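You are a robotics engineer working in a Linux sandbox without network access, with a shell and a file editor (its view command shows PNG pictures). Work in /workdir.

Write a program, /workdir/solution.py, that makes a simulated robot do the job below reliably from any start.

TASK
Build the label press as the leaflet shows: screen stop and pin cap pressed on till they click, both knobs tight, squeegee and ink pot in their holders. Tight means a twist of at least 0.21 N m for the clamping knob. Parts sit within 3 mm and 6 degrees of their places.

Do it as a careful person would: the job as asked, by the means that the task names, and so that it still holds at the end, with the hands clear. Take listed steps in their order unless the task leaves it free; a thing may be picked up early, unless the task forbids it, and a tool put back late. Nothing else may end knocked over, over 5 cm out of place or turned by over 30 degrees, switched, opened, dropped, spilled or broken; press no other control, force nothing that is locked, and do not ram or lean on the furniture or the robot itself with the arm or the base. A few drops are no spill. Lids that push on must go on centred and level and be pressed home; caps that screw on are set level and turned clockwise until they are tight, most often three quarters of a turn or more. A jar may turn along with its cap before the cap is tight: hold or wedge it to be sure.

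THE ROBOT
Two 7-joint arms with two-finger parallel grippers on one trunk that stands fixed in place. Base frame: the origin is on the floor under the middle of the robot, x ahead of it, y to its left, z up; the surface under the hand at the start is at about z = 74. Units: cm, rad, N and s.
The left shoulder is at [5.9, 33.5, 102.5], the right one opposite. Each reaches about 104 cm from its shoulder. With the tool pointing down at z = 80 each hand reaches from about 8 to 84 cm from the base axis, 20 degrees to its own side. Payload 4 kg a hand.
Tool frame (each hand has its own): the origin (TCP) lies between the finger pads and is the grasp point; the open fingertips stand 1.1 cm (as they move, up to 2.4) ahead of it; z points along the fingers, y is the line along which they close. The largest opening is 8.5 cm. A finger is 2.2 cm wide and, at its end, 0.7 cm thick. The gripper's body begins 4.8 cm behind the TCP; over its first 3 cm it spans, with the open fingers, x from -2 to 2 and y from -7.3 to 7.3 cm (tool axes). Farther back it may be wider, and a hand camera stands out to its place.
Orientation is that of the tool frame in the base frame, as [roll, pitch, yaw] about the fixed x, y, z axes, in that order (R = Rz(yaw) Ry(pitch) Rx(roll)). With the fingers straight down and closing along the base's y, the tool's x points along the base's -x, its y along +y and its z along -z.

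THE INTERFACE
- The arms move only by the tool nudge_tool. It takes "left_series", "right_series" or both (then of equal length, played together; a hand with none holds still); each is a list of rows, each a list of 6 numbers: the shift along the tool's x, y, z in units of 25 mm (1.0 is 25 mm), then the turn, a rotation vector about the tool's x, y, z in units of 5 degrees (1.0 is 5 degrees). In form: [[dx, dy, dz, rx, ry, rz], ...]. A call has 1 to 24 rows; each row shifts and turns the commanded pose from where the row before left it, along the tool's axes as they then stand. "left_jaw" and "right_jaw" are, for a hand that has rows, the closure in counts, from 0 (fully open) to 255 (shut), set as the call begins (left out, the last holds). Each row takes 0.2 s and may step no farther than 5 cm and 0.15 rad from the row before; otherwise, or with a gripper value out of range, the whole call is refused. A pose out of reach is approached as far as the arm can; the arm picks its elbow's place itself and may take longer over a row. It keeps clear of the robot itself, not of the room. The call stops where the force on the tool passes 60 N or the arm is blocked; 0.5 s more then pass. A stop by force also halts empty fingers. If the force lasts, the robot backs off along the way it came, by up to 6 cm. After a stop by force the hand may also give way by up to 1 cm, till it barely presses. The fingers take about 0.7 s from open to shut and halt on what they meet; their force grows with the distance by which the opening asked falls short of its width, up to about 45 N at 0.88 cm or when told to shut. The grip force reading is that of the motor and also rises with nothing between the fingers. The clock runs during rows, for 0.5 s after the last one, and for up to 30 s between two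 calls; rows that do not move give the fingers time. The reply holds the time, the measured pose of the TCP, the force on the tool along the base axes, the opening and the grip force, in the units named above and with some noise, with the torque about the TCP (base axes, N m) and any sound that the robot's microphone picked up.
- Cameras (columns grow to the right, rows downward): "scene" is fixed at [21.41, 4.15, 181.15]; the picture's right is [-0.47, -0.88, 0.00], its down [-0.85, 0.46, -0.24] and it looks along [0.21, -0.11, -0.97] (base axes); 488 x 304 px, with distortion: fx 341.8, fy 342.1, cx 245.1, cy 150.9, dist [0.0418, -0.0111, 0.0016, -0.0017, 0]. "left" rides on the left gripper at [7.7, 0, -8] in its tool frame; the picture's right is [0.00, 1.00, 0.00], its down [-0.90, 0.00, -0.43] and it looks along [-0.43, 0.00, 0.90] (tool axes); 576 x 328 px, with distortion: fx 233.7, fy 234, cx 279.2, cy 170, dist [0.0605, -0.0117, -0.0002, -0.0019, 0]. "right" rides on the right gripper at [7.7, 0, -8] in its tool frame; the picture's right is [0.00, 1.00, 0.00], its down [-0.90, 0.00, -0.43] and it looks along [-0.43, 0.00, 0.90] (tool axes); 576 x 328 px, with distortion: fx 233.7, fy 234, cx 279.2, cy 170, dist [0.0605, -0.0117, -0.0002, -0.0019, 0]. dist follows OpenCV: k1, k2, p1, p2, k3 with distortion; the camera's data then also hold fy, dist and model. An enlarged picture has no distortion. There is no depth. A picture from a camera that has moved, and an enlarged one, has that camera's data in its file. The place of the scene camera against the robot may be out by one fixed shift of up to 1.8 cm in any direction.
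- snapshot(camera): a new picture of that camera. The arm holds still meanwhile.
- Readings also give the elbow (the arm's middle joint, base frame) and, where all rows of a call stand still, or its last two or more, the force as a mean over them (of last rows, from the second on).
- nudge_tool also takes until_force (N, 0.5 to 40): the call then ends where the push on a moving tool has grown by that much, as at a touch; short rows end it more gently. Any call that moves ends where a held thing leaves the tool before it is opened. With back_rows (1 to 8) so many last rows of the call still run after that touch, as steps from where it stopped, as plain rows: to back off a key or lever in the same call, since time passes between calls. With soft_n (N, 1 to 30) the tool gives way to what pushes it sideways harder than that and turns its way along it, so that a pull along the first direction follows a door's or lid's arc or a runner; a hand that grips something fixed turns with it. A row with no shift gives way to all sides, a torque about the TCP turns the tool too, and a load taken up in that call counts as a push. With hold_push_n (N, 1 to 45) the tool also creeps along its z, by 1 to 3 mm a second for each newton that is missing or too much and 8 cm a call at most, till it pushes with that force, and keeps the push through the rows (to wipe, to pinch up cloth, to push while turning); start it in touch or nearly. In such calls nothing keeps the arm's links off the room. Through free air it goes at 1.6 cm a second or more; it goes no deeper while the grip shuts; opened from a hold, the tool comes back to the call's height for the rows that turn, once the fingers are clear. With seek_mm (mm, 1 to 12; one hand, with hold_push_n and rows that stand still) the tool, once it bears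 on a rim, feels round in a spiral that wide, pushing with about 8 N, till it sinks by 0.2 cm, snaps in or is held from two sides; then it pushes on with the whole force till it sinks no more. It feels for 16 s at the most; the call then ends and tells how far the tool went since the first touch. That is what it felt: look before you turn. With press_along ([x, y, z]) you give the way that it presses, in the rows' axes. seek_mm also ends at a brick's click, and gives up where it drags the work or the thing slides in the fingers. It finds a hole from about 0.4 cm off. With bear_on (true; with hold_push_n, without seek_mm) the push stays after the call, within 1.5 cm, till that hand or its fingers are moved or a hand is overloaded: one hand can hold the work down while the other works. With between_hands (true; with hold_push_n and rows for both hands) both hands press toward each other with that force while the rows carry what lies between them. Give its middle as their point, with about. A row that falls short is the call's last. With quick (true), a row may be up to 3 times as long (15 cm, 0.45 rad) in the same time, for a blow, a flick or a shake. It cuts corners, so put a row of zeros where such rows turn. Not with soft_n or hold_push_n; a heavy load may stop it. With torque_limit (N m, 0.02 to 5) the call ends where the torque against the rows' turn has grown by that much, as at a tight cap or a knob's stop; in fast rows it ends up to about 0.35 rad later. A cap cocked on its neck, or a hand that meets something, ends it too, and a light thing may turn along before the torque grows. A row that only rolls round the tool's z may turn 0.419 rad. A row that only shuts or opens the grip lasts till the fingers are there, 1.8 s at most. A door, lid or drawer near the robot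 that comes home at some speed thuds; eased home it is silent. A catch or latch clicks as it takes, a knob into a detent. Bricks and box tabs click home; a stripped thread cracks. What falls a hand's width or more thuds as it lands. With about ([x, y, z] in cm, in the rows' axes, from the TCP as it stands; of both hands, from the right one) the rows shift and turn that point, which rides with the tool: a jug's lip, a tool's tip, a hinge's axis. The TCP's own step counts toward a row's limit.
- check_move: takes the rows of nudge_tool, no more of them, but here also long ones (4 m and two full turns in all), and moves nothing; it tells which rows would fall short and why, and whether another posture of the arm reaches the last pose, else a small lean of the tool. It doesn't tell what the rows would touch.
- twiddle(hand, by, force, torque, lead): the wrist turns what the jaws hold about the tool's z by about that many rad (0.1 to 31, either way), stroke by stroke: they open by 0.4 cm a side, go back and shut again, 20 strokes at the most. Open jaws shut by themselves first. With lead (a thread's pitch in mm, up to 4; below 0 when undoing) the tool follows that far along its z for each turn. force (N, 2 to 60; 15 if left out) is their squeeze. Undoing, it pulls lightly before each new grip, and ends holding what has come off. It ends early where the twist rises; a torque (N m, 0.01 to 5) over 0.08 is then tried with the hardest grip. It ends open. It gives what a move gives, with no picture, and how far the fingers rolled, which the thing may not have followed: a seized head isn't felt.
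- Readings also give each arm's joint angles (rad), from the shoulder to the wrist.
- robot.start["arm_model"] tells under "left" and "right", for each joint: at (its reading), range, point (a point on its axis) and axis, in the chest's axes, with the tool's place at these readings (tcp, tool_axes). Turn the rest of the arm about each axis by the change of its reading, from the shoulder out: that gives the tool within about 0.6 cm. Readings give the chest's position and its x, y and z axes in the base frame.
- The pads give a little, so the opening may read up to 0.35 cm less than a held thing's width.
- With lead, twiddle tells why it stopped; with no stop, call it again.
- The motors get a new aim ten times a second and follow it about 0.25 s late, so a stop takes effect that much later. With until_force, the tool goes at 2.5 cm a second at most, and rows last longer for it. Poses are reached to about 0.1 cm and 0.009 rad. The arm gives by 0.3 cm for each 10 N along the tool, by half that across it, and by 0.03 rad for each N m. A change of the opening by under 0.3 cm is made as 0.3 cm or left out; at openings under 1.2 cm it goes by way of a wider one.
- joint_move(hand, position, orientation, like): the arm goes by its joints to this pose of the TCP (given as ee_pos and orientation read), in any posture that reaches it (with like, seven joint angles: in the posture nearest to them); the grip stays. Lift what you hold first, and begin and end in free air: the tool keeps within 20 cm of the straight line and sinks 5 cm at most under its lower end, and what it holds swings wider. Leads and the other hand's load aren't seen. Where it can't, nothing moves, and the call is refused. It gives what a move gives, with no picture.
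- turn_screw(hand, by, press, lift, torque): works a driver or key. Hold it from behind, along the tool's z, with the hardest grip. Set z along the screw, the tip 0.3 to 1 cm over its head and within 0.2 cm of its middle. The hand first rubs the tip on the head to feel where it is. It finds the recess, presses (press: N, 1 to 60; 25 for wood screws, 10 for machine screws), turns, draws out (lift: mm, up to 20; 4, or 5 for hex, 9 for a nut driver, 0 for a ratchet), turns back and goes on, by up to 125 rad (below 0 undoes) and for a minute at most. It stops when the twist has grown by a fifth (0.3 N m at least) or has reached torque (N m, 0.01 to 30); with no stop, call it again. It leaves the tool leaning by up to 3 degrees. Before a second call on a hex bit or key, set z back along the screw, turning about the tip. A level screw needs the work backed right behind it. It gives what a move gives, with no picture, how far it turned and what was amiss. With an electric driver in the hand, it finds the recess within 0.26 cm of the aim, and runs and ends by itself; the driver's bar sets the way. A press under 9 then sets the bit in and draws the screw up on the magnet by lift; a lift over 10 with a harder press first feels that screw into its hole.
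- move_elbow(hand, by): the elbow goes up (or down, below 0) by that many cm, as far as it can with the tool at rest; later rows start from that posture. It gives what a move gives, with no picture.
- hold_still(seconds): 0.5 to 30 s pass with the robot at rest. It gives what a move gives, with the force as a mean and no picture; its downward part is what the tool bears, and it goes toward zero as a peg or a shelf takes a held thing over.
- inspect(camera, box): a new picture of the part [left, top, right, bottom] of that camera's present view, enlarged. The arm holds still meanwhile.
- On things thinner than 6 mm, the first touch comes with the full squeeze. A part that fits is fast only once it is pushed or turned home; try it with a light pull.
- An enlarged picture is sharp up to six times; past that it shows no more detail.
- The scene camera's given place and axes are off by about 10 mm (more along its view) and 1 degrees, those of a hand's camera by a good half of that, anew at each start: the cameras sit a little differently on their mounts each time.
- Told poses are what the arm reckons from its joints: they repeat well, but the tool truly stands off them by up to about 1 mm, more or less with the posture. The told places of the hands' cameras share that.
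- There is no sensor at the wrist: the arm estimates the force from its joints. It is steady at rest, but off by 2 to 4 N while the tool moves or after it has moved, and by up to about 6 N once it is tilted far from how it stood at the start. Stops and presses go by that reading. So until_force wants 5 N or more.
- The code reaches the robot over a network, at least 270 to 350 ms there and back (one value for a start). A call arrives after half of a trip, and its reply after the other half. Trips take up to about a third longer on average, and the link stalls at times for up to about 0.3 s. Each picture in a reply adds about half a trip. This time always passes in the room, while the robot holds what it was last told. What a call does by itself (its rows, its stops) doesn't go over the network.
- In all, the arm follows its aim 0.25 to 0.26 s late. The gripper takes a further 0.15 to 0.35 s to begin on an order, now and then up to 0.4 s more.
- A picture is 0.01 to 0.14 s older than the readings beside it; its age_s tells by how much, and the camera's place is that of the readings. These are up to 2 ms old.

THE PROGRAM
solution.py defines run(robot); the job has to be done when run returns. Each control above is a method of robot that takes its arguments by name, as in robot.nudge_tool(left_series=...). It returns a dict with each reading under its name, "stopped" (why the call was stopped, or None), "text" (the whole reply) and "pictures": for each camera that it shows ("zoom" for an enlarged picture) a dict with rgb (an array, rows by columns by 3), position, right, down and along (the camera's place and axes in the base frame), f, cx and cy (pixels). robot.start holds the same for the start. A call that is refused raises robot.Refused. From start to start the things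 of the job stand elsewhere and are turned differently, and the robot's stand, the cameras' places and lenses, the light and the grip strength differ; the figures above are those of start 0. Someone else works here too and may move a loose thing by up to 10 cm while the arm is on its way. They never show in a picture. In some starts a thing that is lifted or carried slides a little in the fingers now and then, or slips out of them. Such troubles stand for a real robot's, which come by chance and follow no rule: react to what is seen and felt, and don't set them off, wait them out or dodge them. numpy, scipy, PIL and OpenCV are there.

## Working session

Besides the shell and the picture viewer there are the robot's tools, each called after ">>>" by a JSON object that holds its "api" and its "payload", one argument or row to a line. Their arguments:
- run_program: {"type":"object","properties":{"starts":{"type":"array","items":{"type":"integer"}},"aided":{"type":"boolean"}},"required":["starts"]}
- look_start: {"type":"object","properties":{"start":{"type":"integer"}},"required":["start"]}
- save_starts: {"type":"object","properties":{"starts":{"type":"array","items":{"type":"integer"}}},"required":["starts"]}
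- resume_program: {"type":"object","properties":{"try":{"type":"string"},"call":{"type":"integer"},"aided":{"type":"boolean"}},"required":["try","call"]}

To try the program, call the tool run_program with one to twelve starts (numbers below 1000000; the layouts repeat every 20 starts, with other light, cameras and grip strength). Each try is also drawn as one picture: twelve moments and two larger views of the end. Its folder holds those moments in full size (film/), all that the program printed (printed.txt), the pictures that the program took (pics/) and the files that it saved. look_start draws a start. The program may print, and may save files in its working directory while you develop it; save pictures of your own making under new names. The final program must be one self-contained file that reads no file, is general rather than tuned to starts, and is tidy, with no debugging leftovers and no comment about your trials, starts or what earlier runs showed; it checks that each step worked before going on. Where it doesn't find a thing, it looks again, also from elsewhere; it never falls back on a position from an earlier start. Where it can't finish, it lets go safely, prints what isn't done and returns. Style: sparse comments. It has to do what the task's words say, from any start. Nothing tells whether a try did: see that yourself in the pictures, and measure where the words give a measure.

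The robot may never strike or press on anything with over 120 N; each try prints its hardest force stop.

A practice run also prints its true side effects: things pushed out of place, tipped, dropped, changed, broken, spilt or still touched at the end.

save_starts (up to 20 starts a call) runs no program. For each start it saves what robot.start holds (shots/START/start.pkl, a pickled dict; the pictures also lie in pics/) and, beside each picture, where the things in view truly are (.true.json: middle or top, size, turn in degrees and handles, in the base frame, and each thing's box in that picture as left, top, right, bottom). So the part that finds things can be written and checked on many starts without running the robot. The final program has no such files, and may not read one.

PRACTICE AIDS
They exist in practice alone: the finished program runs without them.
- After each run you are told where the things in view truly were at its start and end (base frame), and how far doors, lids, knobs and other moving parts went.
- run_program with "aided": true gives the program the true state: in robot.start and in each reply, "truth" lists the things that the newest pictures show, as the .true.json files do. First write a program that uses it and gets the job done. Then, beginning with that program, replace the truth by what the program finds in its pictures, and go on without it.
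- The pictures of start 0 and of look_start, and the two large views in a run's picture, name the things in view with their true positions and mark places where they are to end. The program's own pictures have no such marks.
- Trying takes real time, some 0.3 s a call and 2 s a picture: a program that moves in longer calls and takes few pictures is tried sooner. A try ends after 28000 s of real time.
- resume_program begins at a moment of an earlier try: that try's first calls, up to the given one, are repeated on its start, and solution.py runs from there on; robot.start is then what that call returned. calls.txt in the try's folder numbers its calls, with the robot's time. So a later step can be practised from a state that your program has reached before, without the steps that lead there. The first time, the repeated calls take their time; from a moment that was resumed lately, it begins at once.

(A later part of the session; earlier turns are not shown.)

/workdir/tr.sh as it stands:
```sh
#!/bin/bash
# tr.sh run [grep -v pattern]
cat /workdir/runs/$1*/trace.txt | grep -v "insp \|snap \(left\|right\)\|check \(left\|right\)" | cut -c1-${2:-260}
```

```bash
cd /workdir && cat src/c_hunt.py
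```

```text
# ---------------------------------------------------------------- finding things

# Against the table's colour: the ends of a line in (red - blue, green - purple), its width, the range of brightness.
PAINTS = {
    "table": ((-0.03, 0), (0.03, 0), 0.045, -1.0, 0.4),
    "wood": ((0.14, 0), (0.27, 0.01), 0.04, -0.8, 0.3),
    "white": ((-0.24, -0.035), (-0.4, -0.06), 0.045, -0.1, 1.2),
    "metal": ((-0.17, -0.025), (-0.43, -0.07), 0.045, -0.9, 1.5),
    "steel": ((-0.2, -0.03), (0.1, 0.01), 0.045, -1.8, -0.4),
    "black": ((-0.1, -0.02), (-0.42, -0.07), 0.06, -3.0, -0.5),
    "brass": ((0.2, 0.03), (0.7, 0.2), 0.1, -1.5, 0.6),
    "orange": ((0.55, -0.06), (1.6, 0.2), 0.1, -2.0, 0.5),
    "red": ((0.4, -0.3), (1.0, -0.56), 0.11, -2.0, 0.5),
    "pink": ((-0.25, -0.17), (0.0, -0.6), 0.07, -1.0, 0.9),
    "blue": ((-0.85, -0.15), (-1.6, -0.08), 0.11, -2.0, 0.4),
    "green": ((-0.46, 0.42), (-0.58, 0.68), 0.1, -1.5, 0.4),
    "teal": ((-0.51, 0.04), (-0.7, 0.24), 0.055, -2.5, 0.3),
}
BURNT = 247


def tones(rgb, tint=None):
    """Brightness and colour. With a tint, burnt-out channels are taken to be as that tint would have them."""
    rgb = cv2.GaussianBlur(rgb.astype(np.float32), (0, 0), 0.6)
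    r, g, b = np.log(rgb + 6).transpose(2, 0, 1)
    if tint is not None:
        r = np.maximum(r, (b + tint[0]) * (rgb[..., 0] > BURNT))
        g = np.maximum(g, (b + tint[0] / 2 + tint[1]) * (rgb[..., 1] > BURNT))
    return (r + g + b) / 3, np.dstack([r - b, g - (r + b) / 2])


def suiting(paint, light, colour):
    a, b, width, dark, bright = PAINTS[paint]
    way = np.subtract(b, a)
    off = colour - a - np.clip((colour - a) @ way / (way @ way), 0, 1)[..., None] * way
    return np.float32(np.exp(-0.5 * ((off * off).sum(2) / width ** 2 + (light - np.clip(light, dark, bright)) ** 2 / 0.15 ** 2)))


def table_tint(views):
    """The table's colour in this camera: the warmest one that fills much of the pictures."""
    tint = np.vstack([tones(cv2.blur(v.rgb, (3, 3)))[1][v.valid] for v in views])
    counts, rb, g = np.histogram2d(*tint.T, [np.arange(-0.2, 1.1, 0.02), np.arange(-0.2, 0.35, 0.02)])
    counts = cv2.GaussianBlur(counts, (0, 0), 1.2)
    i, j = np.nonzero((counts == cv2.dilate(counts, np.ones((5, 5)))) & (counts > 0.15 * counts.max()))
    return np.array([rb[i[-1]], g[j[-1]]]) + 0.01


class Canvas:
    """A coarse picture, and how well each pixel suits each paint. Pixels of known things count for nothing."""

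    def __init__(self, view, point, density, known=(), top=None):
        self.full, self.view, tint = view, view.coarse(point, density), view.tint
        light, colour = tones(self.view.rgb, tint)
        plain = (np.linalg.norm(colour - tint, axis=2) < 0.09) & (self.view.rgb[..., 2] < BURNT)
        if plain.mean() > 0.06:
            tint, level = np.median(colour[plain], 0), np.median(light[plain])
        else:
            level = np.median(light) + 0.4
        burnt = self.view.rgb > BURNT
        glare = burnt[..., 0] & (self.view.rgb[..., 2] > 226) & (self.view.rgb[..., 1] > 235) | burnt[..., 1] & (light > level + 0.35)
        table = suiting("table", light - level, colour - tint) * ~glare
        light, colour = tones(self.view.rgb)
        self.suits = {paint: suiting(paint, light - level, colour - tint) * ~glare * (1 - table * burnt[..., 0]) for paint in PAINTS}
        self.suits["table"], self.suits["white"][glare], self.suits["metal"][glare] = table, 1, 1
        self.suits["steel"] = np.maximum.reduce([0.7 * self.suits["steel"], self.suits["metal"], 0.47 * table])
        self.ground = np.maximum(self.suits["table"], self.suits["teal"])
        self.free = self.view.valid.copy()
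        if top is not None:
            self.free &= beyond(top, self.view.on_level(np.dstack(np.mgrid[:self.view.h, :self.view.w][::-1]), TABLE)) < -0.5
        for shape, T in [*view.screens, *known]:
            self.cover(shape, T)

    def draw(self, shape, T, corner=(0, 0), size=None):
        """A mask for each paint of the shape. Steel mirrors the table, save on top."""
        labels = np.zeros(size or self.free.shape, np.uint8)
        paints = [None, *shape.paints, None]
        for _, P, paint in sorted(shape.solids, key=lambda solid: -norm(apply(T, solid[1].mean(0)) - self.view.eye)):
            P = apply(T, P)
            for P, paint in [(P, paint)] + [(P[P[:, 2] > P[:, 2].max() - 0.25], "metal")] * (paint == "steel"):
                uv = np.clip(self.view.pixels(P) - corner, -4000, 4000)
                cv2.fillConvexPoly(labels, cv2.convexHull(np.int32(uv * 8)), paints.index(paint, 1), shift=3)
        return {paint: labels == k for k, paint in enumerate(paints) if k}

    def outline(self, shape, T):
        return np.any(list(self.draw(shape, T).values()), 0)

    def shows(self, shape, T, others):
        """The pixels at which no other body stands before this one."""
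        v, u = np.nonzero(self.outline(shape, T))
        rays = self.view.on_level(np.c_[u, v], self.view.eye[2] - 100) - self.view.eye
        eye, rays = apply(inv(T), self.view.eye), rays @ T[:3, :3]
        depth = np.ones(len(u))
        for planes, _, _ in shape.solids:
            b = rays @ planes[:, :3].T
            t = -(planes[:, :3] @ eye + planes[:, 3]) / np.where(np.abs(b) < 1e-9, 1e-9, b)
            enter, leave = np.where(b < 0, t, 0).max(1), np.where(b < 0, 1, t).min(1)
            depth = np.where(enter < leave, np.minimum(depth, enter), depth)
        mask = np.zeros(self.free.shape, bool)
        mask[v, u] = (depth < 1) & self.view.open_to(apply(T, eye + rays * depth[:, None] - 0.15 * unit(rays)), others)
        return mask

    def cover(self, shape, T, margin=1):
        if apply(inv(self.view.T) @ T, shape.corners)[:, 2].max() > 1:
            self.free &= cv2.dilate(np.uint8(self.outline(shape, T)), np.ones((2 * margin + 1,) * 2)) == 0

    def expect(self, bodies, size):
        """Counts as ground what looks like the known body at its place, and what spreads far wider than size."""
        known, window = self.suits["table"], (round(3.5 * size) | 1,) * 2
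        for shape, T in bodies:
            for paint, mask in self.draw(shape, T).items():
                mask = cv2.dilate(np.uint8(mask), np.ones((5, 5))) > 0
                self.free &= ~mask | bool(paint)
                known = np.maximum(known, mask * self.suits.get(paint, 0))
        self.ground = known
        for paint, suits in self.suits.items():
            self.suits[paint] = suits * (1 - known) * np.clip(2 - 3 * cv2.blur(suits * (1 - known), window), 0, 1)

    def gain(self, paint):
        ground = self.suits["table"] if paint == "teal" else self.ground
        return np.float32((self.suits[paint] - (1 - self.suits[paint]) * (0.3 + 0.7 * ground)) * self.free)

    def scale(self, point):
        return self.view.f / apply(inv(self.view.T), point)[2]

    def judge(self, shape, T):
        """How well the colours agree where the shape shows, that area in square cm, and its share of the whole."""
        masks = self.draw(shape, T)
        shown = sum((m & self.free).sum() for m in masks.values()) + 1e-6
        whole = sum(m.sum() for m in masks.values()) / max(self.view.inside(self.view.pixels(apply(T, shape.P))).mean(), 0.01)
        gain = sum(self.gain(paint)[m].sum() for paint, m in masks.items() if paint)
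        return gain / shown, shown / self.scale(apply(T, shape.mid)) ** 2, shown / (whole + 1e-6)

    def guesses(self, kind, rest, level, uv, reach):
        """The poses of this rest, with their middles within reach pixels of uv, that suit the colours best."""
        shape, view = kind.shape, self.view
        height = level + apply(rest, shape.mid)[2]
        spot = view.on_level(uv, height)
        half = int(shape.radius * self.scale(spot) * 1.3) + 2
        corner = np.int32(uv) - half
        pad = half + reach
        gains = {paint: np.pad(self.gain(paint), pad)[corner[1] + half:, corner[0] + half:][:2 * pad + 1, :2 * pad + 1]
                 for paint in kind.shape.paints}
        period, found = kind.period(rest), []
        for yaw in np.linspace(0, period, math.ceil(period / np.clip(1.0 / shape.radius, 0.07, 0.3)), endpoint=False):
            T = frame([*spot[:2], level], rot(Z * yaw)) @ rest
            masks = self.draw(shape, T, corner, (2 * half + 1,) * 2)
            score = sum(cv2.matchTemplate(gains[paint], np.float32(masks[paint]), cv2.TM_CCORR) for paint in kind.shape.paints)
            v, u = np.unravel_index(score.argmax(), score.shape)
            there = view.on_level(np.add(uv, (u - reach, v - reach)), height)
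            found.append((score[v, u] / self.scale(spot) ** 2, shifted(T, there - spot)))
        scores = [score for score, _ in found]
        peaks = [f for k, f in enumerate(found) if scores[k] >= max(scores[k - 1], scores[(k + 1) % len(found)])]
        return sorted(peaks, key=lambda f: -f[0])[:4]

    def identify(self, kinds, blob, level, upset=(), others=()):
        """The thing that explains most of this blob, or None. kinds tells how likely each is."""
        v, u = np.nonzero(blob & self.free)
        if len(u) < 12:
            return None
        uv, reach = ((u.min() + u.max()) // 2, (v.min() + v.max()) // 2), int(max(np.ptp(u), np.ptp(v)) // 2 + 6)
        scale = self.scale(self.view.on_level(uv, level))
        near = (cv2.dilate(np.uint8(blob), np.ones((11, 11))) > 0) & self.free
        area = {paint: suits[near].sum() / scale ** 2 for paint, suits in self.suits.items()}
        guesses = [(score, T, kind, rest)
                   for kind in kinds if all(area[p] > 0.3 for p in set(kind.shape.paints) - {"brass", "black", "wood", "pink", "white"})
                   for rest in (kind.all_rests if kind in upset else kind.rests)
                   for score, T in self.guesses(kind, rest, level, uv, reach)]
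        guesses.sort(key=lambda g: -g[0])
        best, merit = None, 0.0
        for score, T, kind, rest in guesses[:16]:
            if score < max(0.5 * guesses[0][0], 0.6):
                break
            step, prior = np.clip(0.35 / kind.shape.radius, 0.025, 0.12), FLAT if np.allclose(rest, kind.rests[0]) else LYING
            for start in (T, snap(kind.shape, T, self.full, 0.6, turns=(-step, 0, step), density=8, others=others, level=True)):
                fit = refine(kind.shape, start, [self.full], prior, others=others)
                colour, shown, share = self.judge(kind.shape, fit.T)
                worth = shown * colour + 3 * math.sqrt(min(shown, 20)) * (fit.support - 0.3)
                worth *= kinds[kind] * (0.87 if prior is LYING else 1)
                note("cand", kind.name, apply(fit.T, kind.shape.mid), worth, colour, fit.support, share) if __name__ != "<run_path>" else None  #dev
                if colour > max(0.15, 0.6 - fit.support) and fit.support > 0.15 and share > max(0.45, 1 - 1.2 * fit.support) and worth > merit:
                    best, merit = Thing(kind, fit.T), worth
                    best.quality, best.doubtful = colour + fit.support, kind in upset
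        return best

    def blobs(self, level, least=1.2):
        """Patches that nothing known accounts for."""
        strange = cv2.morphologyEx(np.uint8((self.ground < 0.15) & self.free), cv2.MORPH_OPEN, np.ones((3, 3)))
        count, labels, stats, middles = cv2.connectedComponentsWithStats(cv2.morphologyEx(strange, cv2.MORPH_CLOSE, np.ones((3, 3))))
        return [labels == k for k in np.argsort(-stats[:, cv2.CC_STAT_AREA])
                if k and stats[k, cv2.CC_STAT_AREA] > least * self.scale(self.view.on_level(middles[k], level)) ** 2]

    def footprint(self, blob, level):
        """Points round the blob at this level."""
        return self.view.on_level(cv2.convexHull(cv2.findNonZero(np.uint8(blob)))[:, 0], level)


class Hunt:
    """Pictures of one place from several sides, searched for a thing that may lie in any way."""

    def __init__(self, kind, views, point, bodies, level):
        self.kind, self.shape, self.views, self.bodies, self.level = kind, kind.shape, views, bodies, level
        self.canvases = [Canvas(view, point, np.clip(20 / self.shape.radius, 4, 8)) for view in views]
        for canvas in self.canvases:
            canvas.expect(bodies, 2 * self.shape.radius * canvas.scale(point))

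    def fill(self, point, reach, pitch):
        """Cuts the space round the point into cells: which of them each view shows, and how they suit the paints."""
        self.pitch, self.low = pitch, np.array([*(point[:2] - reach), self.level - pitch])
        counts = np.ceil(np.array([2 * reach, 2 * reach, min(13, point[2] + reach - self.level)]) / pitch).astype(int)
        P = self.low + pitch * np.moveaxis(np.indices(counts), 0, -1)
        self.seen = [c.view.open_to(P.reshape(-1, 3), self.bodies).reshape(counts) for c in self.canvases]
        gains = [np.max([c.gain(paint) for paint in self.kind.shape.paints], 0)[c.view.cells(c.view.pixels(P))] for c in self.canvases]
        self.gains = np.where(np.any(self.seen, 0), (np.array(gains) * self.seen).mean(0), -0.3)
        self.gains[..., 0] = -1

    def cells(self, P):
        return tuple(np.moveaxis(np.clip((P - self.low) / self.pitch + 0.5, 0, np.array(self.gains.shape) - 1).astype(int), -1, 0))

    def places(self, point, reach):
        """Where the views agree on the thing's colours, likeliest first."""
        self.fill(point, reach, 0.6)
        votes = ndimage.gaussian_filter(np.maximum(self.gains, -0.2), 1.0, mode="constant")
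        peaks = np.argwhere((votes == ndimage.maximum_filter(votes, 9)) & (votes > 0.15))
        note("places", *[((self.low + 0.6 * p).round(1), round(votes[tuple(p)], 2)) for p in peaks[np.argsort(-votes[tuple(peaks.T)])][:5]])  #dev
        return self.low + self.pitch * peaks[np.argsort(-votes[tuple(peaks.T)])]

    def rate(self, R, mids, inner, k):
        """How the colours and edges agree with these turns of the shape about these middles."""
        shape = self.shape
        colour = self.gains[self.cells(mids[:, None] + (inner - shape.mid) @ R.transpose(0, 2, 1))].mean(1)
        P = mids[:, None] + (shape.P[k] - shape.mid) @ R.transpose(0, 2, 1)
        ahead, cells = P + 0.01 * shape.tangent[k] @ R.transpose(0, 2, 1), self.cells(P)
        got, total = 0, 3
        for canvas, seen in zip(self.canvases, self.seen):
            view = canvas.view
            d = unit((view.eye - P) @ R)
            a, b = (d * shape.n1[k]).sum(2), (d * shape.n2[k]).sum(2)
            weight = shape.weight[k] * np.where(shape.sharp[k], np.maximum(a, b) > 0.08, (a > 0) != (b > 0))
            uv = view.pixels(P)
            along = view.pixels(ahead) - uv
            way = np.round(np.arctan2(along[..., 1], along[..., 0]) * 8 / math.pi + 4).astype(int) % 8
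            got = got + (weight * np.where(seen[cells], view.edges[(way, *view.cells(uv))], 0.2)).sum(1)
            total = total + weight.sum(1)
        return colour + 1.5 * got / total

    def thing(self, point):
        """The thing near this point, from many random poses that are each improved step by step; or None."""
        shape, chance = self.shape, np.random.default_rng(1)
        self.fill(point, 2 * shape.radius + 1, max(0.16, shape.radius / 14))
        areas = np.array([ConvexHull(P).area for _, P, _ in shape.solids])
        solids = [shape.solids[i][1] for i in chance.choice(len(areas), 70, p=areas / areas.sum())]
        inner = np.array([chance.dirichlet(np.ones(2)) @ P[chance.choice(len(P), 2, False)] for P in solids])
        k = chance.permutation(len(shape.P))[:260]
        rests = np.array(self.kind.all_rests)[:, :3, :3]
        R = np.r_[Rotation.random(1500, chance).as_matrix(),
                  Rotation.from_rotvec(chance.uniform(0, 2 * math.pi, (1500, 1)) * Z).as_matrix() @ rests[np.arange(1500) % len(rests)]]
        odds = np.maximum(self.gains, 0).ravel() ** 3 + 1e-9
        mids = self.low + self.pitch * np.transpose(np.unravel_index(chance.choice(odds.size, len(R), p=odds / odds.sum()), self.gains.shape))
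        scores = self.rate(R, mids, inner, k)
        for keep, size in zip((80, 70, 60, 50, 40, 30, 24, 20, 16, 14), np.geomspace(0.3, 0.04, 10)):
            best = np.argsort(-scores)[:keep]
            steps = chance.normal(0, size, (keep, 2000 // keep, 6)) * (np.arange(2000 // keep) > 0)[:, None]
            R = (Rotation.from_rotvec(steps[..., 3:].reshape(-1, 3)).as_matrix().reshape(keep, -1, 3, 3) @ R[best, None]).reshape(-1, 3, 3)
            mids = (mids[best, None] + steps[..., :3] * (0.6 + 0.3 * shape.radius)).reshape(-1, 3)
            scores = self.rate(R, mids, inner, k).reshape(keep, -1)
            best = np.arange(keep) * scores.shape[1] + scores.argmax(1)
            R, mids, scores = R[best], mids[best], scores.max(1)
        fits = [refine(shape, frame(mid - turn @ shape.mid, turn), self.views, ADRIFT, (0.2, 0.2, 0.15, 0.12, 0.1, 0.08, 0.08, 0.06, 0.06), self.bodies)
                for turn, mid in zip(R, mids)]
        colours = [np.mean([canvas.judge(shape, fit.T)[0] for canvas in self.canvases]) for fit in fits]
        fit, colour = max(zip(fits, colours), key=lambda pair: 2 * pair[0].support + pair[1])
        note("hunt", self.kind.name, apply(fit.T, shape.mid).round(2), fit.T[2, :3].round(2), round(fit.support, 2), round(colour, 2))  #dev
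        return Thing(self.kind, fit.T) if fit.support > 0.2 and fit.support + 0.5 * colour > 0.5 else None


def find_base(view, kind=BASE):
    below = view.on_level((view.w / 2, view.h / 2), TABLE)
    canvas = Canvas(view, below, 3)
    teal = cv2.morphologyEx(np.uint8((canvas.suits["teal"] > 0.3) & canvas.free), cv2.MORPH_OPEN, np.ones((5, 5)))
    count, _, stats, middles = cv2.connectedComponentsWithStats(teal)
    if count < 2:
        return None
    uv = np.int32(middles[1 + stats[1:, cv2.CC_STAT_AREA].argmax()])
    fits = []
    for score, T in canvas.guesses(kind, shifted(np.eye(4), -kind.shape.mid * (1, 1, 0)), TABLE, uv, 24):
        if score > 150:
            T = snap(kind.shape, T, view, 2, np.arange(-1.5, 2, 0.75), np.radians([-3, -1.5, 0, 1.5, 3]))
            fits.append(refine(kind.shape, T, [view], np.array([1, 1, 1, 0.02, 0.02, 0.05]), np.geomspace(0.4, 0.1, 9)))
    return max(fits, key=lambda fit: fit.support, default=None)


GRID = np.dstack(np.mgrid[0:131, -110:91, 74:75][..., 0]).astype(float)


def survey_map(views):
    """For each cell of GRID: 1 where bare table was seen, -1 where only other things, else 0."""
    cells = np.zeros(GRID.shape[:2], np.float32)
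    for view in views:
        canvas = Canvas(view, view.on_level((view.w / 2, view.h / 2), TABLE), 9)
        bare = cv2.morphologyEx(np.uint8(canvas.suits["table"] > 0.4), cv2.MORPH_OPEN, np.ones((5, 5)))
        _, labels, stats, _ = cv2.connectedComponentsWithStats(bare)
        bare = (bare > 0) & (stats[labels, cv2.CC_STAT_AREA] > 0.15 * stats[1:, cv2.CC_STAT_AREA].max(initial=0))
        uv = canvas.view.pixels(GRID)
        at = canvas.view.cells(uv)
        seen = canvas.view.inside(uv) & canvas.free[at]
        cells[seen & (cells == 0)] = -1
        cells[seen & bare[at]] = 1
    return cells


def find_leaflet(cells, views):
    """The leaflet stands where a long strip without table has table before it and at both ends."""
    best, T = 0.45, None
    for yaw in np.radians(np.arange(-140, -39, 2)):
        x, y = np.moveaxis(np.dstack(np.mgrid[-27:28, -27:28]) @ rot(Z * yaw)[:2, :2], 2, 0)
        board = (abs(x) < 20) & (y > 0.3) & (y < 7)
        front, ends = (abs(x) < 21) & (y < -0.3) & (y > -4), (abs(x) > 22) & (abs(x) < 25.5) & (y > -1) & (y < 5)
        mask = front / front.sum() + ends / ends.sum() - 2 * board / board.sum()
        score = cv2.filter2D(cells, -1, np.float32(mask / 4), borderType=cv2.BORDER_CONSTANT)
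        if score.max() > best:
            best, T = score.max(), frame(GRID[np.unravel_index(score.argmax(), score.shape)], rot(Z * yaw))
    return None if T is None else refine(LEAFLET.shape, T, views, np.array([1, 1, 0.02, 0.002, 0.002, 0.03]), (1, 0.8, 0.6, 0.4, 0.3)).T


def mouth_seen(T, view):
    """Whether the end of the cap that faces the camera is the one with the hole; None if neither end shows."""
    eye = apply(inv(T), view.eye)
    x = 0.04 if eye[0] < 1.1 else 2.16
    spots = [apply(T, np.c_[np.full(12, x), circle(r, 12)]) for r in (0.2, 0.7)]
    if abs(unit(eye - (x, 0, 0))[0]) < 0.22 or view.open_to(np.vstack(spots)).mean() < 0.8:
        return None
    red = cv2.GaussianBlur(view.rgb[..., 0].astype(np.float32), (0, 0), 1) + 6
    middle, face = (np.median(red[view.cells(view.pixels(P))]) for P in spots)
    note("mouth", x, round(middle / face, 2), round(unit(eye - (x, 0, 0))[0], 2))  #dev
    return middle < 0.8 * face


def mouth_first(T, view):
    """The cap's pose, turned end for end if the picture says so."""
    seen = mouth_seen(T, view)
    if seen is None or seen == (apply(inv(T), view.eye)[0] < 1.1):
        return T
    return T @ END_FOR_END
```

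```bash
cd /workdir && cat src/c_fit.py
```

```text
# ---------------------------------------------------------------- fitting shapes to pictures

class View:
    """One picture as a pinhole image. fix is the camera's true place against its told one."""

    def __init__(self, pic, fix=None, tint=None):
        self.K = np.array([[pic["f"], 0, pic["cx"]], [0, pic.get("fy", pic["f"]), pic["cy"]], [0, 0, 1.0]])
        self.rgb = np.ascontiguousarray(pic["rgb"])
        h, w = self.rgb.shape[:2]
        self.valid = np.ones((h, w), bool)
        if pic.get("dist") is not None:
            u, v = cv2.initUndistortRectifyMap(self.K, np.array(pic["dist"], float), None, self.K, (w, h), cv2.CV_32F)
            self.rgb = cv2.remap(self.rgb, u, v, cv2.INTER_CUBIC, borderMode=cv2.BORDER_REPLICATE)
            self.valid = (u > 2) & (u < w - 3) & (v > 2) & (v < h - 3)
        axes = np.c_[pic["right"], pic["down"], pic["along"]]
        self.told = frame(pic["position"], Rotation.from_matrix(axes).as_matrix())
        self.fix = np.eye(4) if fix is None else fix
        self.tint, self.mount, self.fingers = tint, np.eye(4), []
        self.develop()

    def develop(self):
        self.f, (self.h, self.w) = self.K[0, 0], self.rgb.shape[:2]
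        light = np.log(cv2.GaussianBlur(self.rgb.astype(np.float32), (0, 0), 0.7) + 30)
        grey = light.mean(2, keepdims=True)
        self.image = np.ascontiguousarray(0.58 * grey + 1.5 * (light - grey))

    def coarse(self, point, density):
        """The same view, shrunk to about so many pixels a cm at this point."""
        view = copy.copy(self)
        s = min(1.0, density * apply(inv(self.T), point)[2] / self.f)
        size = round(self.w * s), round(self.h * s)
        sx, sy = size[0] / self.w, size[1] / self.h
        view.K = np.array([[sx, 0, sx / 2 - 0.5], [0, sy, sy / 2 - 0.5], [0, 0, 1]]) @ self.K
        view.rgb = cv2.resize(self.rgb, size, interpolation=cv2.INTER_AREA)
        view.valid = cv2.resize(np.uint8(self.valid), size, interpolation=cv2.INTER_NEAREST) > 0
        view.develop()
        gx, gy = (cv2.Sobel(view.image, -1, *d, scale=1 / 8) for d in ((1, 0), (0, 1)))
        g = np.array([((gx * math.cos(a) + gy * math.sin(a)) ** 2).sum(2) for a in np.arange(8) * math.pi / 8])
        view.edges = g / (g + 0.035 ** 2) * (g / (g + np.roll(g, 4, 0) + 1e-9)) ** 2
        return view

    def slide(self, shape, T, reach, others=()):
        """For each shift of up to reach pixels, how much of the shape's edges the coarse picture shows; and their sum."""
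        k = self.visible(shape, T, others, 260)
        _, uv, normal = self.lines(shape, T, k)
        way = np.round(np.arctan2(normal[:, 1], normal[:, 0]) * 8 / math.pi).astype(int) % 8
        edges = np.pad(self.edges, ((0, 0), (reach, reach), (reach, reach)), constant_values=0.1)
        windows = np.lib.stride_tricks.sliding_window_view(edges, (2 * reach + 1,) * 2, (1, 2))
        weights = self.weights(shape, T, k)
        return np.tensordot(weights, windows[(way, *self.cells(uv))], 1), weights.sum() + 1e-6

    @property
    def T(self):
        return self.told @ self.fix

    @property
    def tool(self):
        return self.told @ inv(self.mount)

    @property
    def screens(self):
        return [(shape, self.tool) for shape in self.fingers]

    @property
    def eye(self):
        return self.T[:3, 3]

    def pixels(self, P):
        C = apply(inv(self.T), P)
        return (C / np.maximum(C[..., 2:], 1e-3)) @ self.K[:2].T

    def cells(self, uv):
        return (np.clip(uv[..., 1] + 0.5, 0, self.h - 1).astype(int), np.clip(uv[..., 0] + 0.5, 0, self.w - 1).astype(int))

    def inside(self, uv):
        return ((uv > 3) & (uv < (self.w - 4, self.h - 4))).all(-1) & self.valid[self.cells(uv)]

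    def on_level(self, uv, z):
        uv = np.asarray(uv, float)
        d = np.concatenate([uv, np.ones(uv.shape[:-1] + (1,))], -1) @ np.linalg.inv(self.K).T @ self.T[:3, :3].T
        return self.eye + d * ((z - self.eye[2]) / np.minimum(d[..., 2], -1e-3))[..., None]

    def open_to(self, P, others=()):
        free = self.inside(self.pixels(P))
        for shape, T in [*self.screens, *others]:
            k = np.flatnonzero(free)
            free[k] = ~shape.hides(apply(inv(T), P[k]), apply(inv(T), self.eye), 0.05)
        return free

    def visible(self, shape, T, others=(), most=700):
        eye = apply(inv(T), self.eye)
        k = shape.facing(eye)
        k = k[self.open_to(apply(T, shape.P[k]), others)]
        k = k[~shape.hides(shape.P[k], eye)]
        return k[np.linspace(0, len(k) - 1, most).astype(int)] if len(k) > most else k

    def lines(self, shape, T, k):
        """Where the edge points k fall in the picture, and the normals of their edges there."""
        P = apply(T, shape.P[k])
        uv = self.pixels(P)
        along = unit(self.pixels(P + 0.01 * shape.tangent[k] @ T[:3, :3].T) - uv)
        return P, uv, np.c_[-along[:, 1], along[:, 0]]

    def weights(self, shape, T, k):
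        """An edge counts for less where it is foreshortened."""
        ray = unit(apply(inv(T), self.eye) - shape.P[k])
        return shape.weight[k] * np.linalg.norm(np.cross(ray, shape.tangent[k]), axis=1)

    def steps(self, uv, normal, reach):
        """The strength of the picture's edges along each normal, from -reach to reach pixels."""
        s = np.arange(-reach - 1, reach + 2, dtype=np.float32)
        total = 0
        for side in (-2.0, 0.0, 2.0):
            at = (uv + side * np.c_[normal[:, 1], -normal[:, 0]])[:, None] + s[:, None] * normal[:, None]
            total = total + cv2.remap(self.image, at.astype(np.float32), None, cv2.INTER_LINEAR,
                                      borderMode=cv2.BORDER_REPLICATE)
        return np.linalg.norm(total[:, 2:] - total[:, :-2], axis=2) / 6

    def match(self, uv, normal, spread):
        """For each point the offset to the likeliest edge near it, and how clear that edge is."""
        reach = int(min(2.5 * spread.max() + 2, 45))
        g = self.steps(uv, normal, reach)
        a, b, c = g[:, :-2], g[:, 1:-1], g[:, 2:]
        s = np.arange(1 - reach, reach)
        clear = np.where((b > a) & (b >= c), b * b / (b * b + EDGE ** 2), 0)
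        k = (clear * (b + 0.01) ** 0.3 * np.exp(-0.5 * (s / spread[:, None]) ** 2)).argmax(1)
        i = np.arange(len(k))
        a, b, c = a[i, k], b[i, k], c[i, k]
        return s[k] + 0.5 * (a - c) / np.minimum(a - 2 * b + c, -1e-9) * (clear[i, k] > 0), clear[i, k]

    def pull(self, shape, T, k, spread, aim=None, swell=0.0):
        """Residuals in cm, their weights, and how they change as the shape moves or swells, or the camera moves."""
        P, uv, normal = self.lines(shape, T, k)
        C = apply(inv(self.T), P)
        scale = self.f / C[:, 2]
        g = np.c_[normal, -(normal * C[:, :2]).sum(1) / C[:, 2]]
        world = g @ self.T[:3, :3].T
        out = shape.outward(k, apply(inv(T), self.eye), world @ T[:3, :3])
        uv, spread = uv + normal * (swell * out * scale)[:, None], np.maximum(spread * scale, 0.9)
        offset, clear = self.match(uv, normal, spread) if aim is None else (((aim - uv) * normal).sum(1), 1)
        near = 1 / (1 + (offset / (0.7 * spread)) ** 2) ** 2
        return (offset / scale, self.weights(shape, T, k) * clear * near, np.c_[world, np.cross(P - T[:3, 3], world), out],
                -np.c_[g, np.cross(C, g)])


EDGE = 0.014
POINT_ERROR = 0.06
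SWELL = 0.03  # how far outlines may seem to stand out, or in, as a whole
FINE = 0.12, 0.08, 0.05, 0.04, 0.03, 0.03
FLAT = np.array([2.0, 2.0, 0.02, 0.002, 0.002, 0.5])
LYING = np.array([2.0, 2.0, 0.05, 0.05, 0.05, 0.5])
ADRIFT = np.array([0.5, 0.5, 0.5, 0.2, 0.2, 0.2])


class Fit:
    def __init__(self, T, support, count, sigma):
        self.T, self.support, self.count, self.sigma = T, support, count, sigma


def refine(shape, T0, views, prior=FLAT, spreads=(0.3, 0.2, 0.12, 0.07, 0.04, 0.03, 0.03), others=(), start=None,
           about=None):
    """The pose near T0 at which the shape's edges lie on those of the pictures; prior holds in the frame about."""
    T = T0 if start is None else start
    about = frame(apply(T0, shape.mid)) if about is None else about
    B = np.kron(np.eye(2), about[:3, :3].T)
    B[:3, 3:] = about[:3, :3].T @ np.cross(np.eye(3), about[:3, 3] - T0[:3, 3]).T
    stiff = B.T @ np.diag(1 / np.square(prior)) @ B
    seen, swell = None, 0.0
    for n, spread in enumerate(spreads):
        if n % 3 == 0:
            seen = [v.visible(shape, T, others) for v in views]
        H, b, got, total = np.pad(stiff, (0, 1)), np.r_[stiff @ gap(T, T0), -swell / SWELL ** 2], 0.0, 1e-6
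        H[6, 6] = 1 / SWELL ** 2
        for v, k in zip(views, seen):
            if len(k) > 3:
                r, w, J, _ = v.pull(shape, T, k, spread, swell=swell)
                got, total = got + w.sum(), total + v.weights(shape, T, k).sum()
                w = w / max(POINT_ERROR, spread) ** 2
                H, b = H + J.T @ (J * w[:, None]), b + J.T @ (w * r)
        d = np.linalg.solve(H, b)
        T, swell = nudged(T, d[:6]), np.clip(swell + d[6], -0.02, 0.1)
    return Fit(T, got / total, total, np.sqrt(np.diag(np.linalg.inv(H))))


def snap(shape, T, view, reach=2.5, depths=(0,), turns=(0,), density=5, others=(), level=False):
    """The pose within reach of T, across the view or on its level, at which the edges agree best."""
    mid = apply(T, shape.mid)
    small = view.coarse(mid, density)
    scale = small.f / apply(inv(view.T), mid)[2]
    n, best = math.ceil(reach * scale), (-1, T)
    for depth, turn in itertools.product(depths, turns):
        P = frame(mid + unit(mid - view.eye) * depth, rot(Z * turn)) @ shifted(T, -mid)
        score, total = small.slide(shape, P, n, others)
        v, u = np.unravel_index(score.argmax(), score.shape)
        if score[v, u] / total > best[0]:
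            shift = view.T[:3, :2] @ (u - n, v - n) / scale
            best = score[v, u] / total, shifted(P, view.on_level(view.pixels(mid + shift), mid[2]) - mid if level else shift)
    return best[1]


def best_of(shape, poses, middle, views, others=(), density=10, penalties=0):
    """Of these poses, all much like middle, the one whose edges the pictures show best."""
    score, total = 0, 1e-6
    for view in views:
        small = view.coarse(apply(middle, shape.mid), density)
        k = small.visible(shape, middle, others, 200)
        uv, ahead = (small.pixels(P @ poses[:, :3, :3].transpose(0, 2, 1) + poses[:, None, :3, 3])
                     for P in (shape.P[k], shape.P[k] + 0.01 * shape.tangent[k]))
        way = np.round(np.arctan2(*(ahead - uv).T[::-1]).T * 8 / math.pi + 4).astype(int) % 8
        weights = small.weights(shape, middle, k)
        score = score + np.where(small.inside(uv), small.edges[(way, *small.cells(uv))], 0.1) @ weights
        total += weights.sum()
    return poses[(score / total - penalties).argmax()]


def settle(shape, T, views, prior, reach, others=(), about=None, turns=(np.eye(4),)):
    """Refines from T, and from the best of the shifts along T's axes that reach lists, and takes the better."""
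    shifts = np.array(list(itertools.product(*reach)))
    poses = T @ (np.array([frame(shift) for shift in shifts]) @ np.array(turns)[:, None]).reshape(-1, 4, 4)
    found = best_of(shape, poses, T, views, others, 10, np.tile(0.06 * np.linalg.norm(shifts, axis=1), len(turns)))
    stay, moved = (refine(shape, frame(T[:3, 3], P[:3, :3]), views, prior, (0.15, *FINE), others, P, about) for P in (T, found))
    return moved if moved.support > stay.support + 0.03 else stay


def span(reach, step=0.1):
    return np.arange(-round(reach / step), round(reach / step) + 1) * step


def calibrate(shape, T, views):
    """Moves the views' common fix and the shape together until all the views agree."""
    fix = views[0].fix
    loose = np.array([1, 1, 1, 0.03, 0.03, 0.03])
    alone = [refine(shape, snap(shape, T, v, 3, np.arange(-2, 2.1, 0.5), np.radians([-1.5, 0, 1.5])), [v], loose,
                    np.geomspace(0.35, 0.05, 15)) for v in views]
    seen = [v.visible(shape, fit.T) for v, fit in zip(views, alone)]
    aims = [v.pixels(apply(fit.T, shape.P[k])) for v, k, fit in zip(views, seen, alone)]
    stiff = np.diag(1 / np.square([9, 9, 0.5, 0.003, 0.003, 9, 0.6, 0.6, 0.6, 0.012, 0.012, 0.012]))
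    for spread in (9, 9, *np.geomspace(0.12, 0.04, 9)):
        level = frame([*T[:2, 3], TABLE], rot(Z * heading(T)))
        H, b, got, total = stiff.copy(), stiff @ np.r_[gap(T, level), -gap(np.eye(4), fix)], 0.0, 1e-6
        for v, k, aim, fit in zip(views, seen, aims, alone):
            if len(k) > 3:
                r, w, J, Jc = v.pull(shape, T, k, spread, aim if spread > 1 else None)
                got, total = got + w.sum(), total + v.weights(shape, T, k).sum()
                J, w = np.c_[J[:, :6], Jc], w / POINT_ERROR ** 2 * (fit.support ** 4 if spread > 1 else 1)
                H, b = H + J.T @ (J * w[:, None]), b + J.T @ (w * r)
        d = np.linalg.solve(H, b)
        T = nudged(T, d[:6])
        fix[:] = fix @ frame(d[6:9], rot(d[9:]))
    return Fit(T, got / total, total, np.sqrt(np.diag(np.linalg.inv(H))))
```

```bash
cd /workdir && ./tr.sh 025_start149 190 | grep -v "^ #\|^register\|^line up\|^short\|^regard\|^examine\|^head\|^TRUE\|^ File\|^ [a-z~]" | awk '/DROP/{f=1} f' | tail -48; echo; ./tr.sh 025_start146 190 | grep -v "^ #\|^register\|^line up\|^short\|^regard\|^examine\|^head\|^TRUE\|^ File\|^ [a-z~]" | awk '/DROP/{f=1} f' | head -50
```

```text
relook clamp bar [0.15 0.04 0. 0. 0. 0.01] 0.78 0.83
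CHECKPOINT 601
plan knob [30 48] [6 6] [ inf 0.96]
relook knob [ 0.11 0.06 0. 0. 0. -0.01] 0.59 0.78
DROP knob [ 24.1 -22. 85.2]
PRINT the knob slipped out of the fingers
CHECKPOINT 618
plan knob [ 8 48] [6 6] [inf 0.]
relook knob [ 0.13 0.01 0. -0. -0. 0. ] 0.68 0.71
CHECKPOINT 667
hint [ 24.1 -22. 85.2]
found knob [ 21.08 -22.42 75.15] 7 [ 0.86 -0. 0.52] 0.79
hunt knob [ 21.53 -22.25 75.18] [-0.96 0.21 0.18] 0.49 0.37
found knob [ 21.53 -22.25 75.18] -126 [-0.96 0.21 0.18] 0.0
plan knob [26 0] [6 6] [inf inf]
relay 1.28 [39.9 8. 73.9] [0. 0. 1.]
PRINT the left arm can't get there
CHECKPOINT 716
plan knob [26 0] [6 6] [inf inf]
relay 1.28 [39.9 8. 73.9] [0. 0. 1.]
PRINT the left arm can't get there
CHECKPOINT 720
plan knob [26 0] [6 6] [inf inf]
relay 2.78 [39.9 8. 73.9] [0. 0. 1.]
PRINT the left arm can't get there
CHECKPOINT 724
plan knob [26 0] [6 6] [inf inf]
relay 2.78 [39.9 8. 73.9] [0. 0. 1.]
PRINT the left arm can't get there
CHECKPOINT 728
plan knob [26 0] [6 6] [inf inf]
relay 4.28 [39.9 8. 73.9] [0. 0. 1.]
PRINT the left arm can't get there
CHECKPOINT 732
plan knob [26 0] [6 6] [inf inf]
relay 4.28 [39.9 8. 73.9] [0. 0. 1.]
PRINT the left arm can't get there
CHECKPOINT 736
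plan knob [26 0] [6 6] [inf inf]
relay 5.78 [39.9 8. 73.9] [0. 0. 1.]
PRINT the left arm can't get there
PRINT Stopping: the left arm can't get there
Traceback (most recent call last):
<run_path>.Trouble: the left arm can't get there

PRINT Not done: knob, ink pot, squeegee
PRINT # worst 56.20 platen [-3.79 -0.01 -2.09] t39 y-5; screen [ 0.51 -0.01 -0.09] t0 y2; clamp bar [ 0.27  0.   -0.15] t0 y2; knob [-5.91 -0.01 -0.15] t0 y0; ink pot [-51.57  22.34  -0.78] 
PRINT # real 1798 s, waiting 1665 s; robot 1338 s

DROP screen stop [ 28.6 -3.7 105. ]
PRINT the screen stop slipped out of the fingers
CHECKPOINT 197
hint [ 28.6 -3.7 105. ]
found platen post [21.3 -8.83 75.91] 76 [ 0. -0. 1.] 1.16
places (([20.8, -5.5, 75.7]), 0.63) (([16.6, 4.1, 76.3]), 0.54) (([16. , -6.1, 75.7]), 0.51) (([16.6, 14.3, 76.9]), 0.49) (([16.6, 17.3, 76.3]), 0.49)
hunt screen stop [15.79 -7.73 75.27] [ 0.78 0.55 -0.32] 0.21 0.45
hunt screen stop [17.32 3.4 76.52] [-0.15 -0.13 -0.98] 0.23 0.05
hunt screen stop [20.24 -5.82 76.31] [ 0.18 -0.17 -0.97] 0.21 0.21
gone platen post
hint [21.4 -8.1 74.9]
found platen post [20.2 -8.37 75.91] 76 [ 0. -0. 1.] 1.29
gone platen post
found platen post [ 20.47 -19.95 75.91] -2 [0. 0. 1.] 0.65
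hint [ 23.6 -10.1 74.9]
gone platen post
hint [ 20.4 -20.1 75.9]
found platen post [20.99 -9.02 75.91] -14 [ 0. -0. 1.] 1.18
hint [ 62.2 -88.7 74.9]
hint [ 38.4 -88.6 74.9]
gone platen post
hint [20.9 -7.6 74.9]
hint [ 61.5 -88.7 74.9]
hint [ 28.9 -88.5 74.9]
hint [ 41.7 -88.6 74.9]
hint [21.1 -8.5 74.9]
places (([ 16.7, -41.4, 76.3]), 0.61) (([20.3, -5.4, 75.1]), 0.42) (([ 18.5, -16.8, 78.7]), 0.37) (([ 16.1, -30. , 75.1]), 0.36) (([22.1, -5.4, 85.3]), 0.26)
hunt screen stop [ 16.04 -42.77 74.93] [ 0.87 -0.48 -0.1 ] 0.21 0.22
hunt screen stop [21.1 -6.61 77.64] [ 0.03 -0.51 -0.86] 0.18 0.74
hunt screen stop [21.58 -9.91 75.21] [ 0.93 -0.03 0.36] 0.18 0.69
places (([56. , 35. , 78.1]), 0.35) (([65. , 35.6, 77.5]), 0.32) (([40.4, 36.2, 76.3]), 0.3) (([74.6, -5.8, 85.3]), 0.27) (([74.6, 32.6, 82.9]), 0.15)
hunt screen stop [61.14 38.95 76.28] [-0.48 -0.2 0.85] 0.21 0.45
hunt screen stop [67.82 38.51 75.74] [-0.56 0.29 -0.77] 0.14 0.06
hunt screen stop [46.69 40.2 78.01] [ 0.13 0.52 -0.84] 0.16 0.33
places (([24.2, 37.4, 75.1]), 0.59) (([17.6, 26.6, 77.5]), 0.48) (([22.4, -3.4, 79.9]), 0.47) (([17.6, 18.2, 77.5]), 0.46) (([50.6, 34.4, 79.3]), 0.46)
hunt screen stop [17.07 27.52 74.79] [ 0.6 0.8 -0.02] 0.23 0.25
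hunt screen stop [20.65 -6.46 77.57] [-0.11 -0.34 -0.93] 0.17 0.75
hunt screen stop [16.01 16.13 75.39] [ 0.87 -0.41 0.28] 0.21 0.29
places (([75.2, -9.6, 84.7]), 0.26)
hunt screen stop [81.48 -9.59 82.6 ] [ 0.31 0.78 -0.55] 0.22 -0.44
places (([ 75.2, -57.2, 84.1]), 0.17)
hunt screen stop [ 81.68 -63.74 83.03] [-0.24 0.94 -0.24] 0.29 -0.02
places (([ 17. , -41. , 75.7]), 0.55) (([ 17. , -53. , 75.1]), 0.52) (([ 17. , -72.2, 74.5]), 0.37) (([ 17. , -64.4, 74.5]), 0.33) (([ 15.8, -57.2, 84.7]), 0.23)
hunt screen stop [ 16.22 -42.18 75.4 ] [ 0.89 -0.09 0.45] 0.29 0.15
places (([21.2, -9. , 76.3]), 0.99) (([ 21.2, -10.2, 84.7]), 0.57) (([ 16.4, -40.8, 77.5]), 0.45) (([ 17.6, -27.6, 77.5]), 0.38) (([ 18.2, -18. , 81.7]), 0.37)
hunt screen stop [20.79 -6.56 76.91] [-0.54 -0.21 -0.82] 0.18 0.71
hunt screen stop [20.95 -9.73 77.26] [ 0.61 -0.43 -0.67] 0.18 0.6
hunt screen stop [ 15.75 -43.76 75.48] [-0.9 0.08 0.44] 0.19 0.41
places (([21.4, -8.8, 75.1]), 0.97) (([17.2, 8.6, 76.3]), 0.48) (([17.2, 15.2, 75.1]), 0.48) (([17.2, 19.4, 75.1]), 0.46) (([17.8, 20.6, 82.3]), 0.44)
hunt screen stop [20.49 -6.78 76.69] [-0.44 -0.49 -0.75] 0.17 0.69
```

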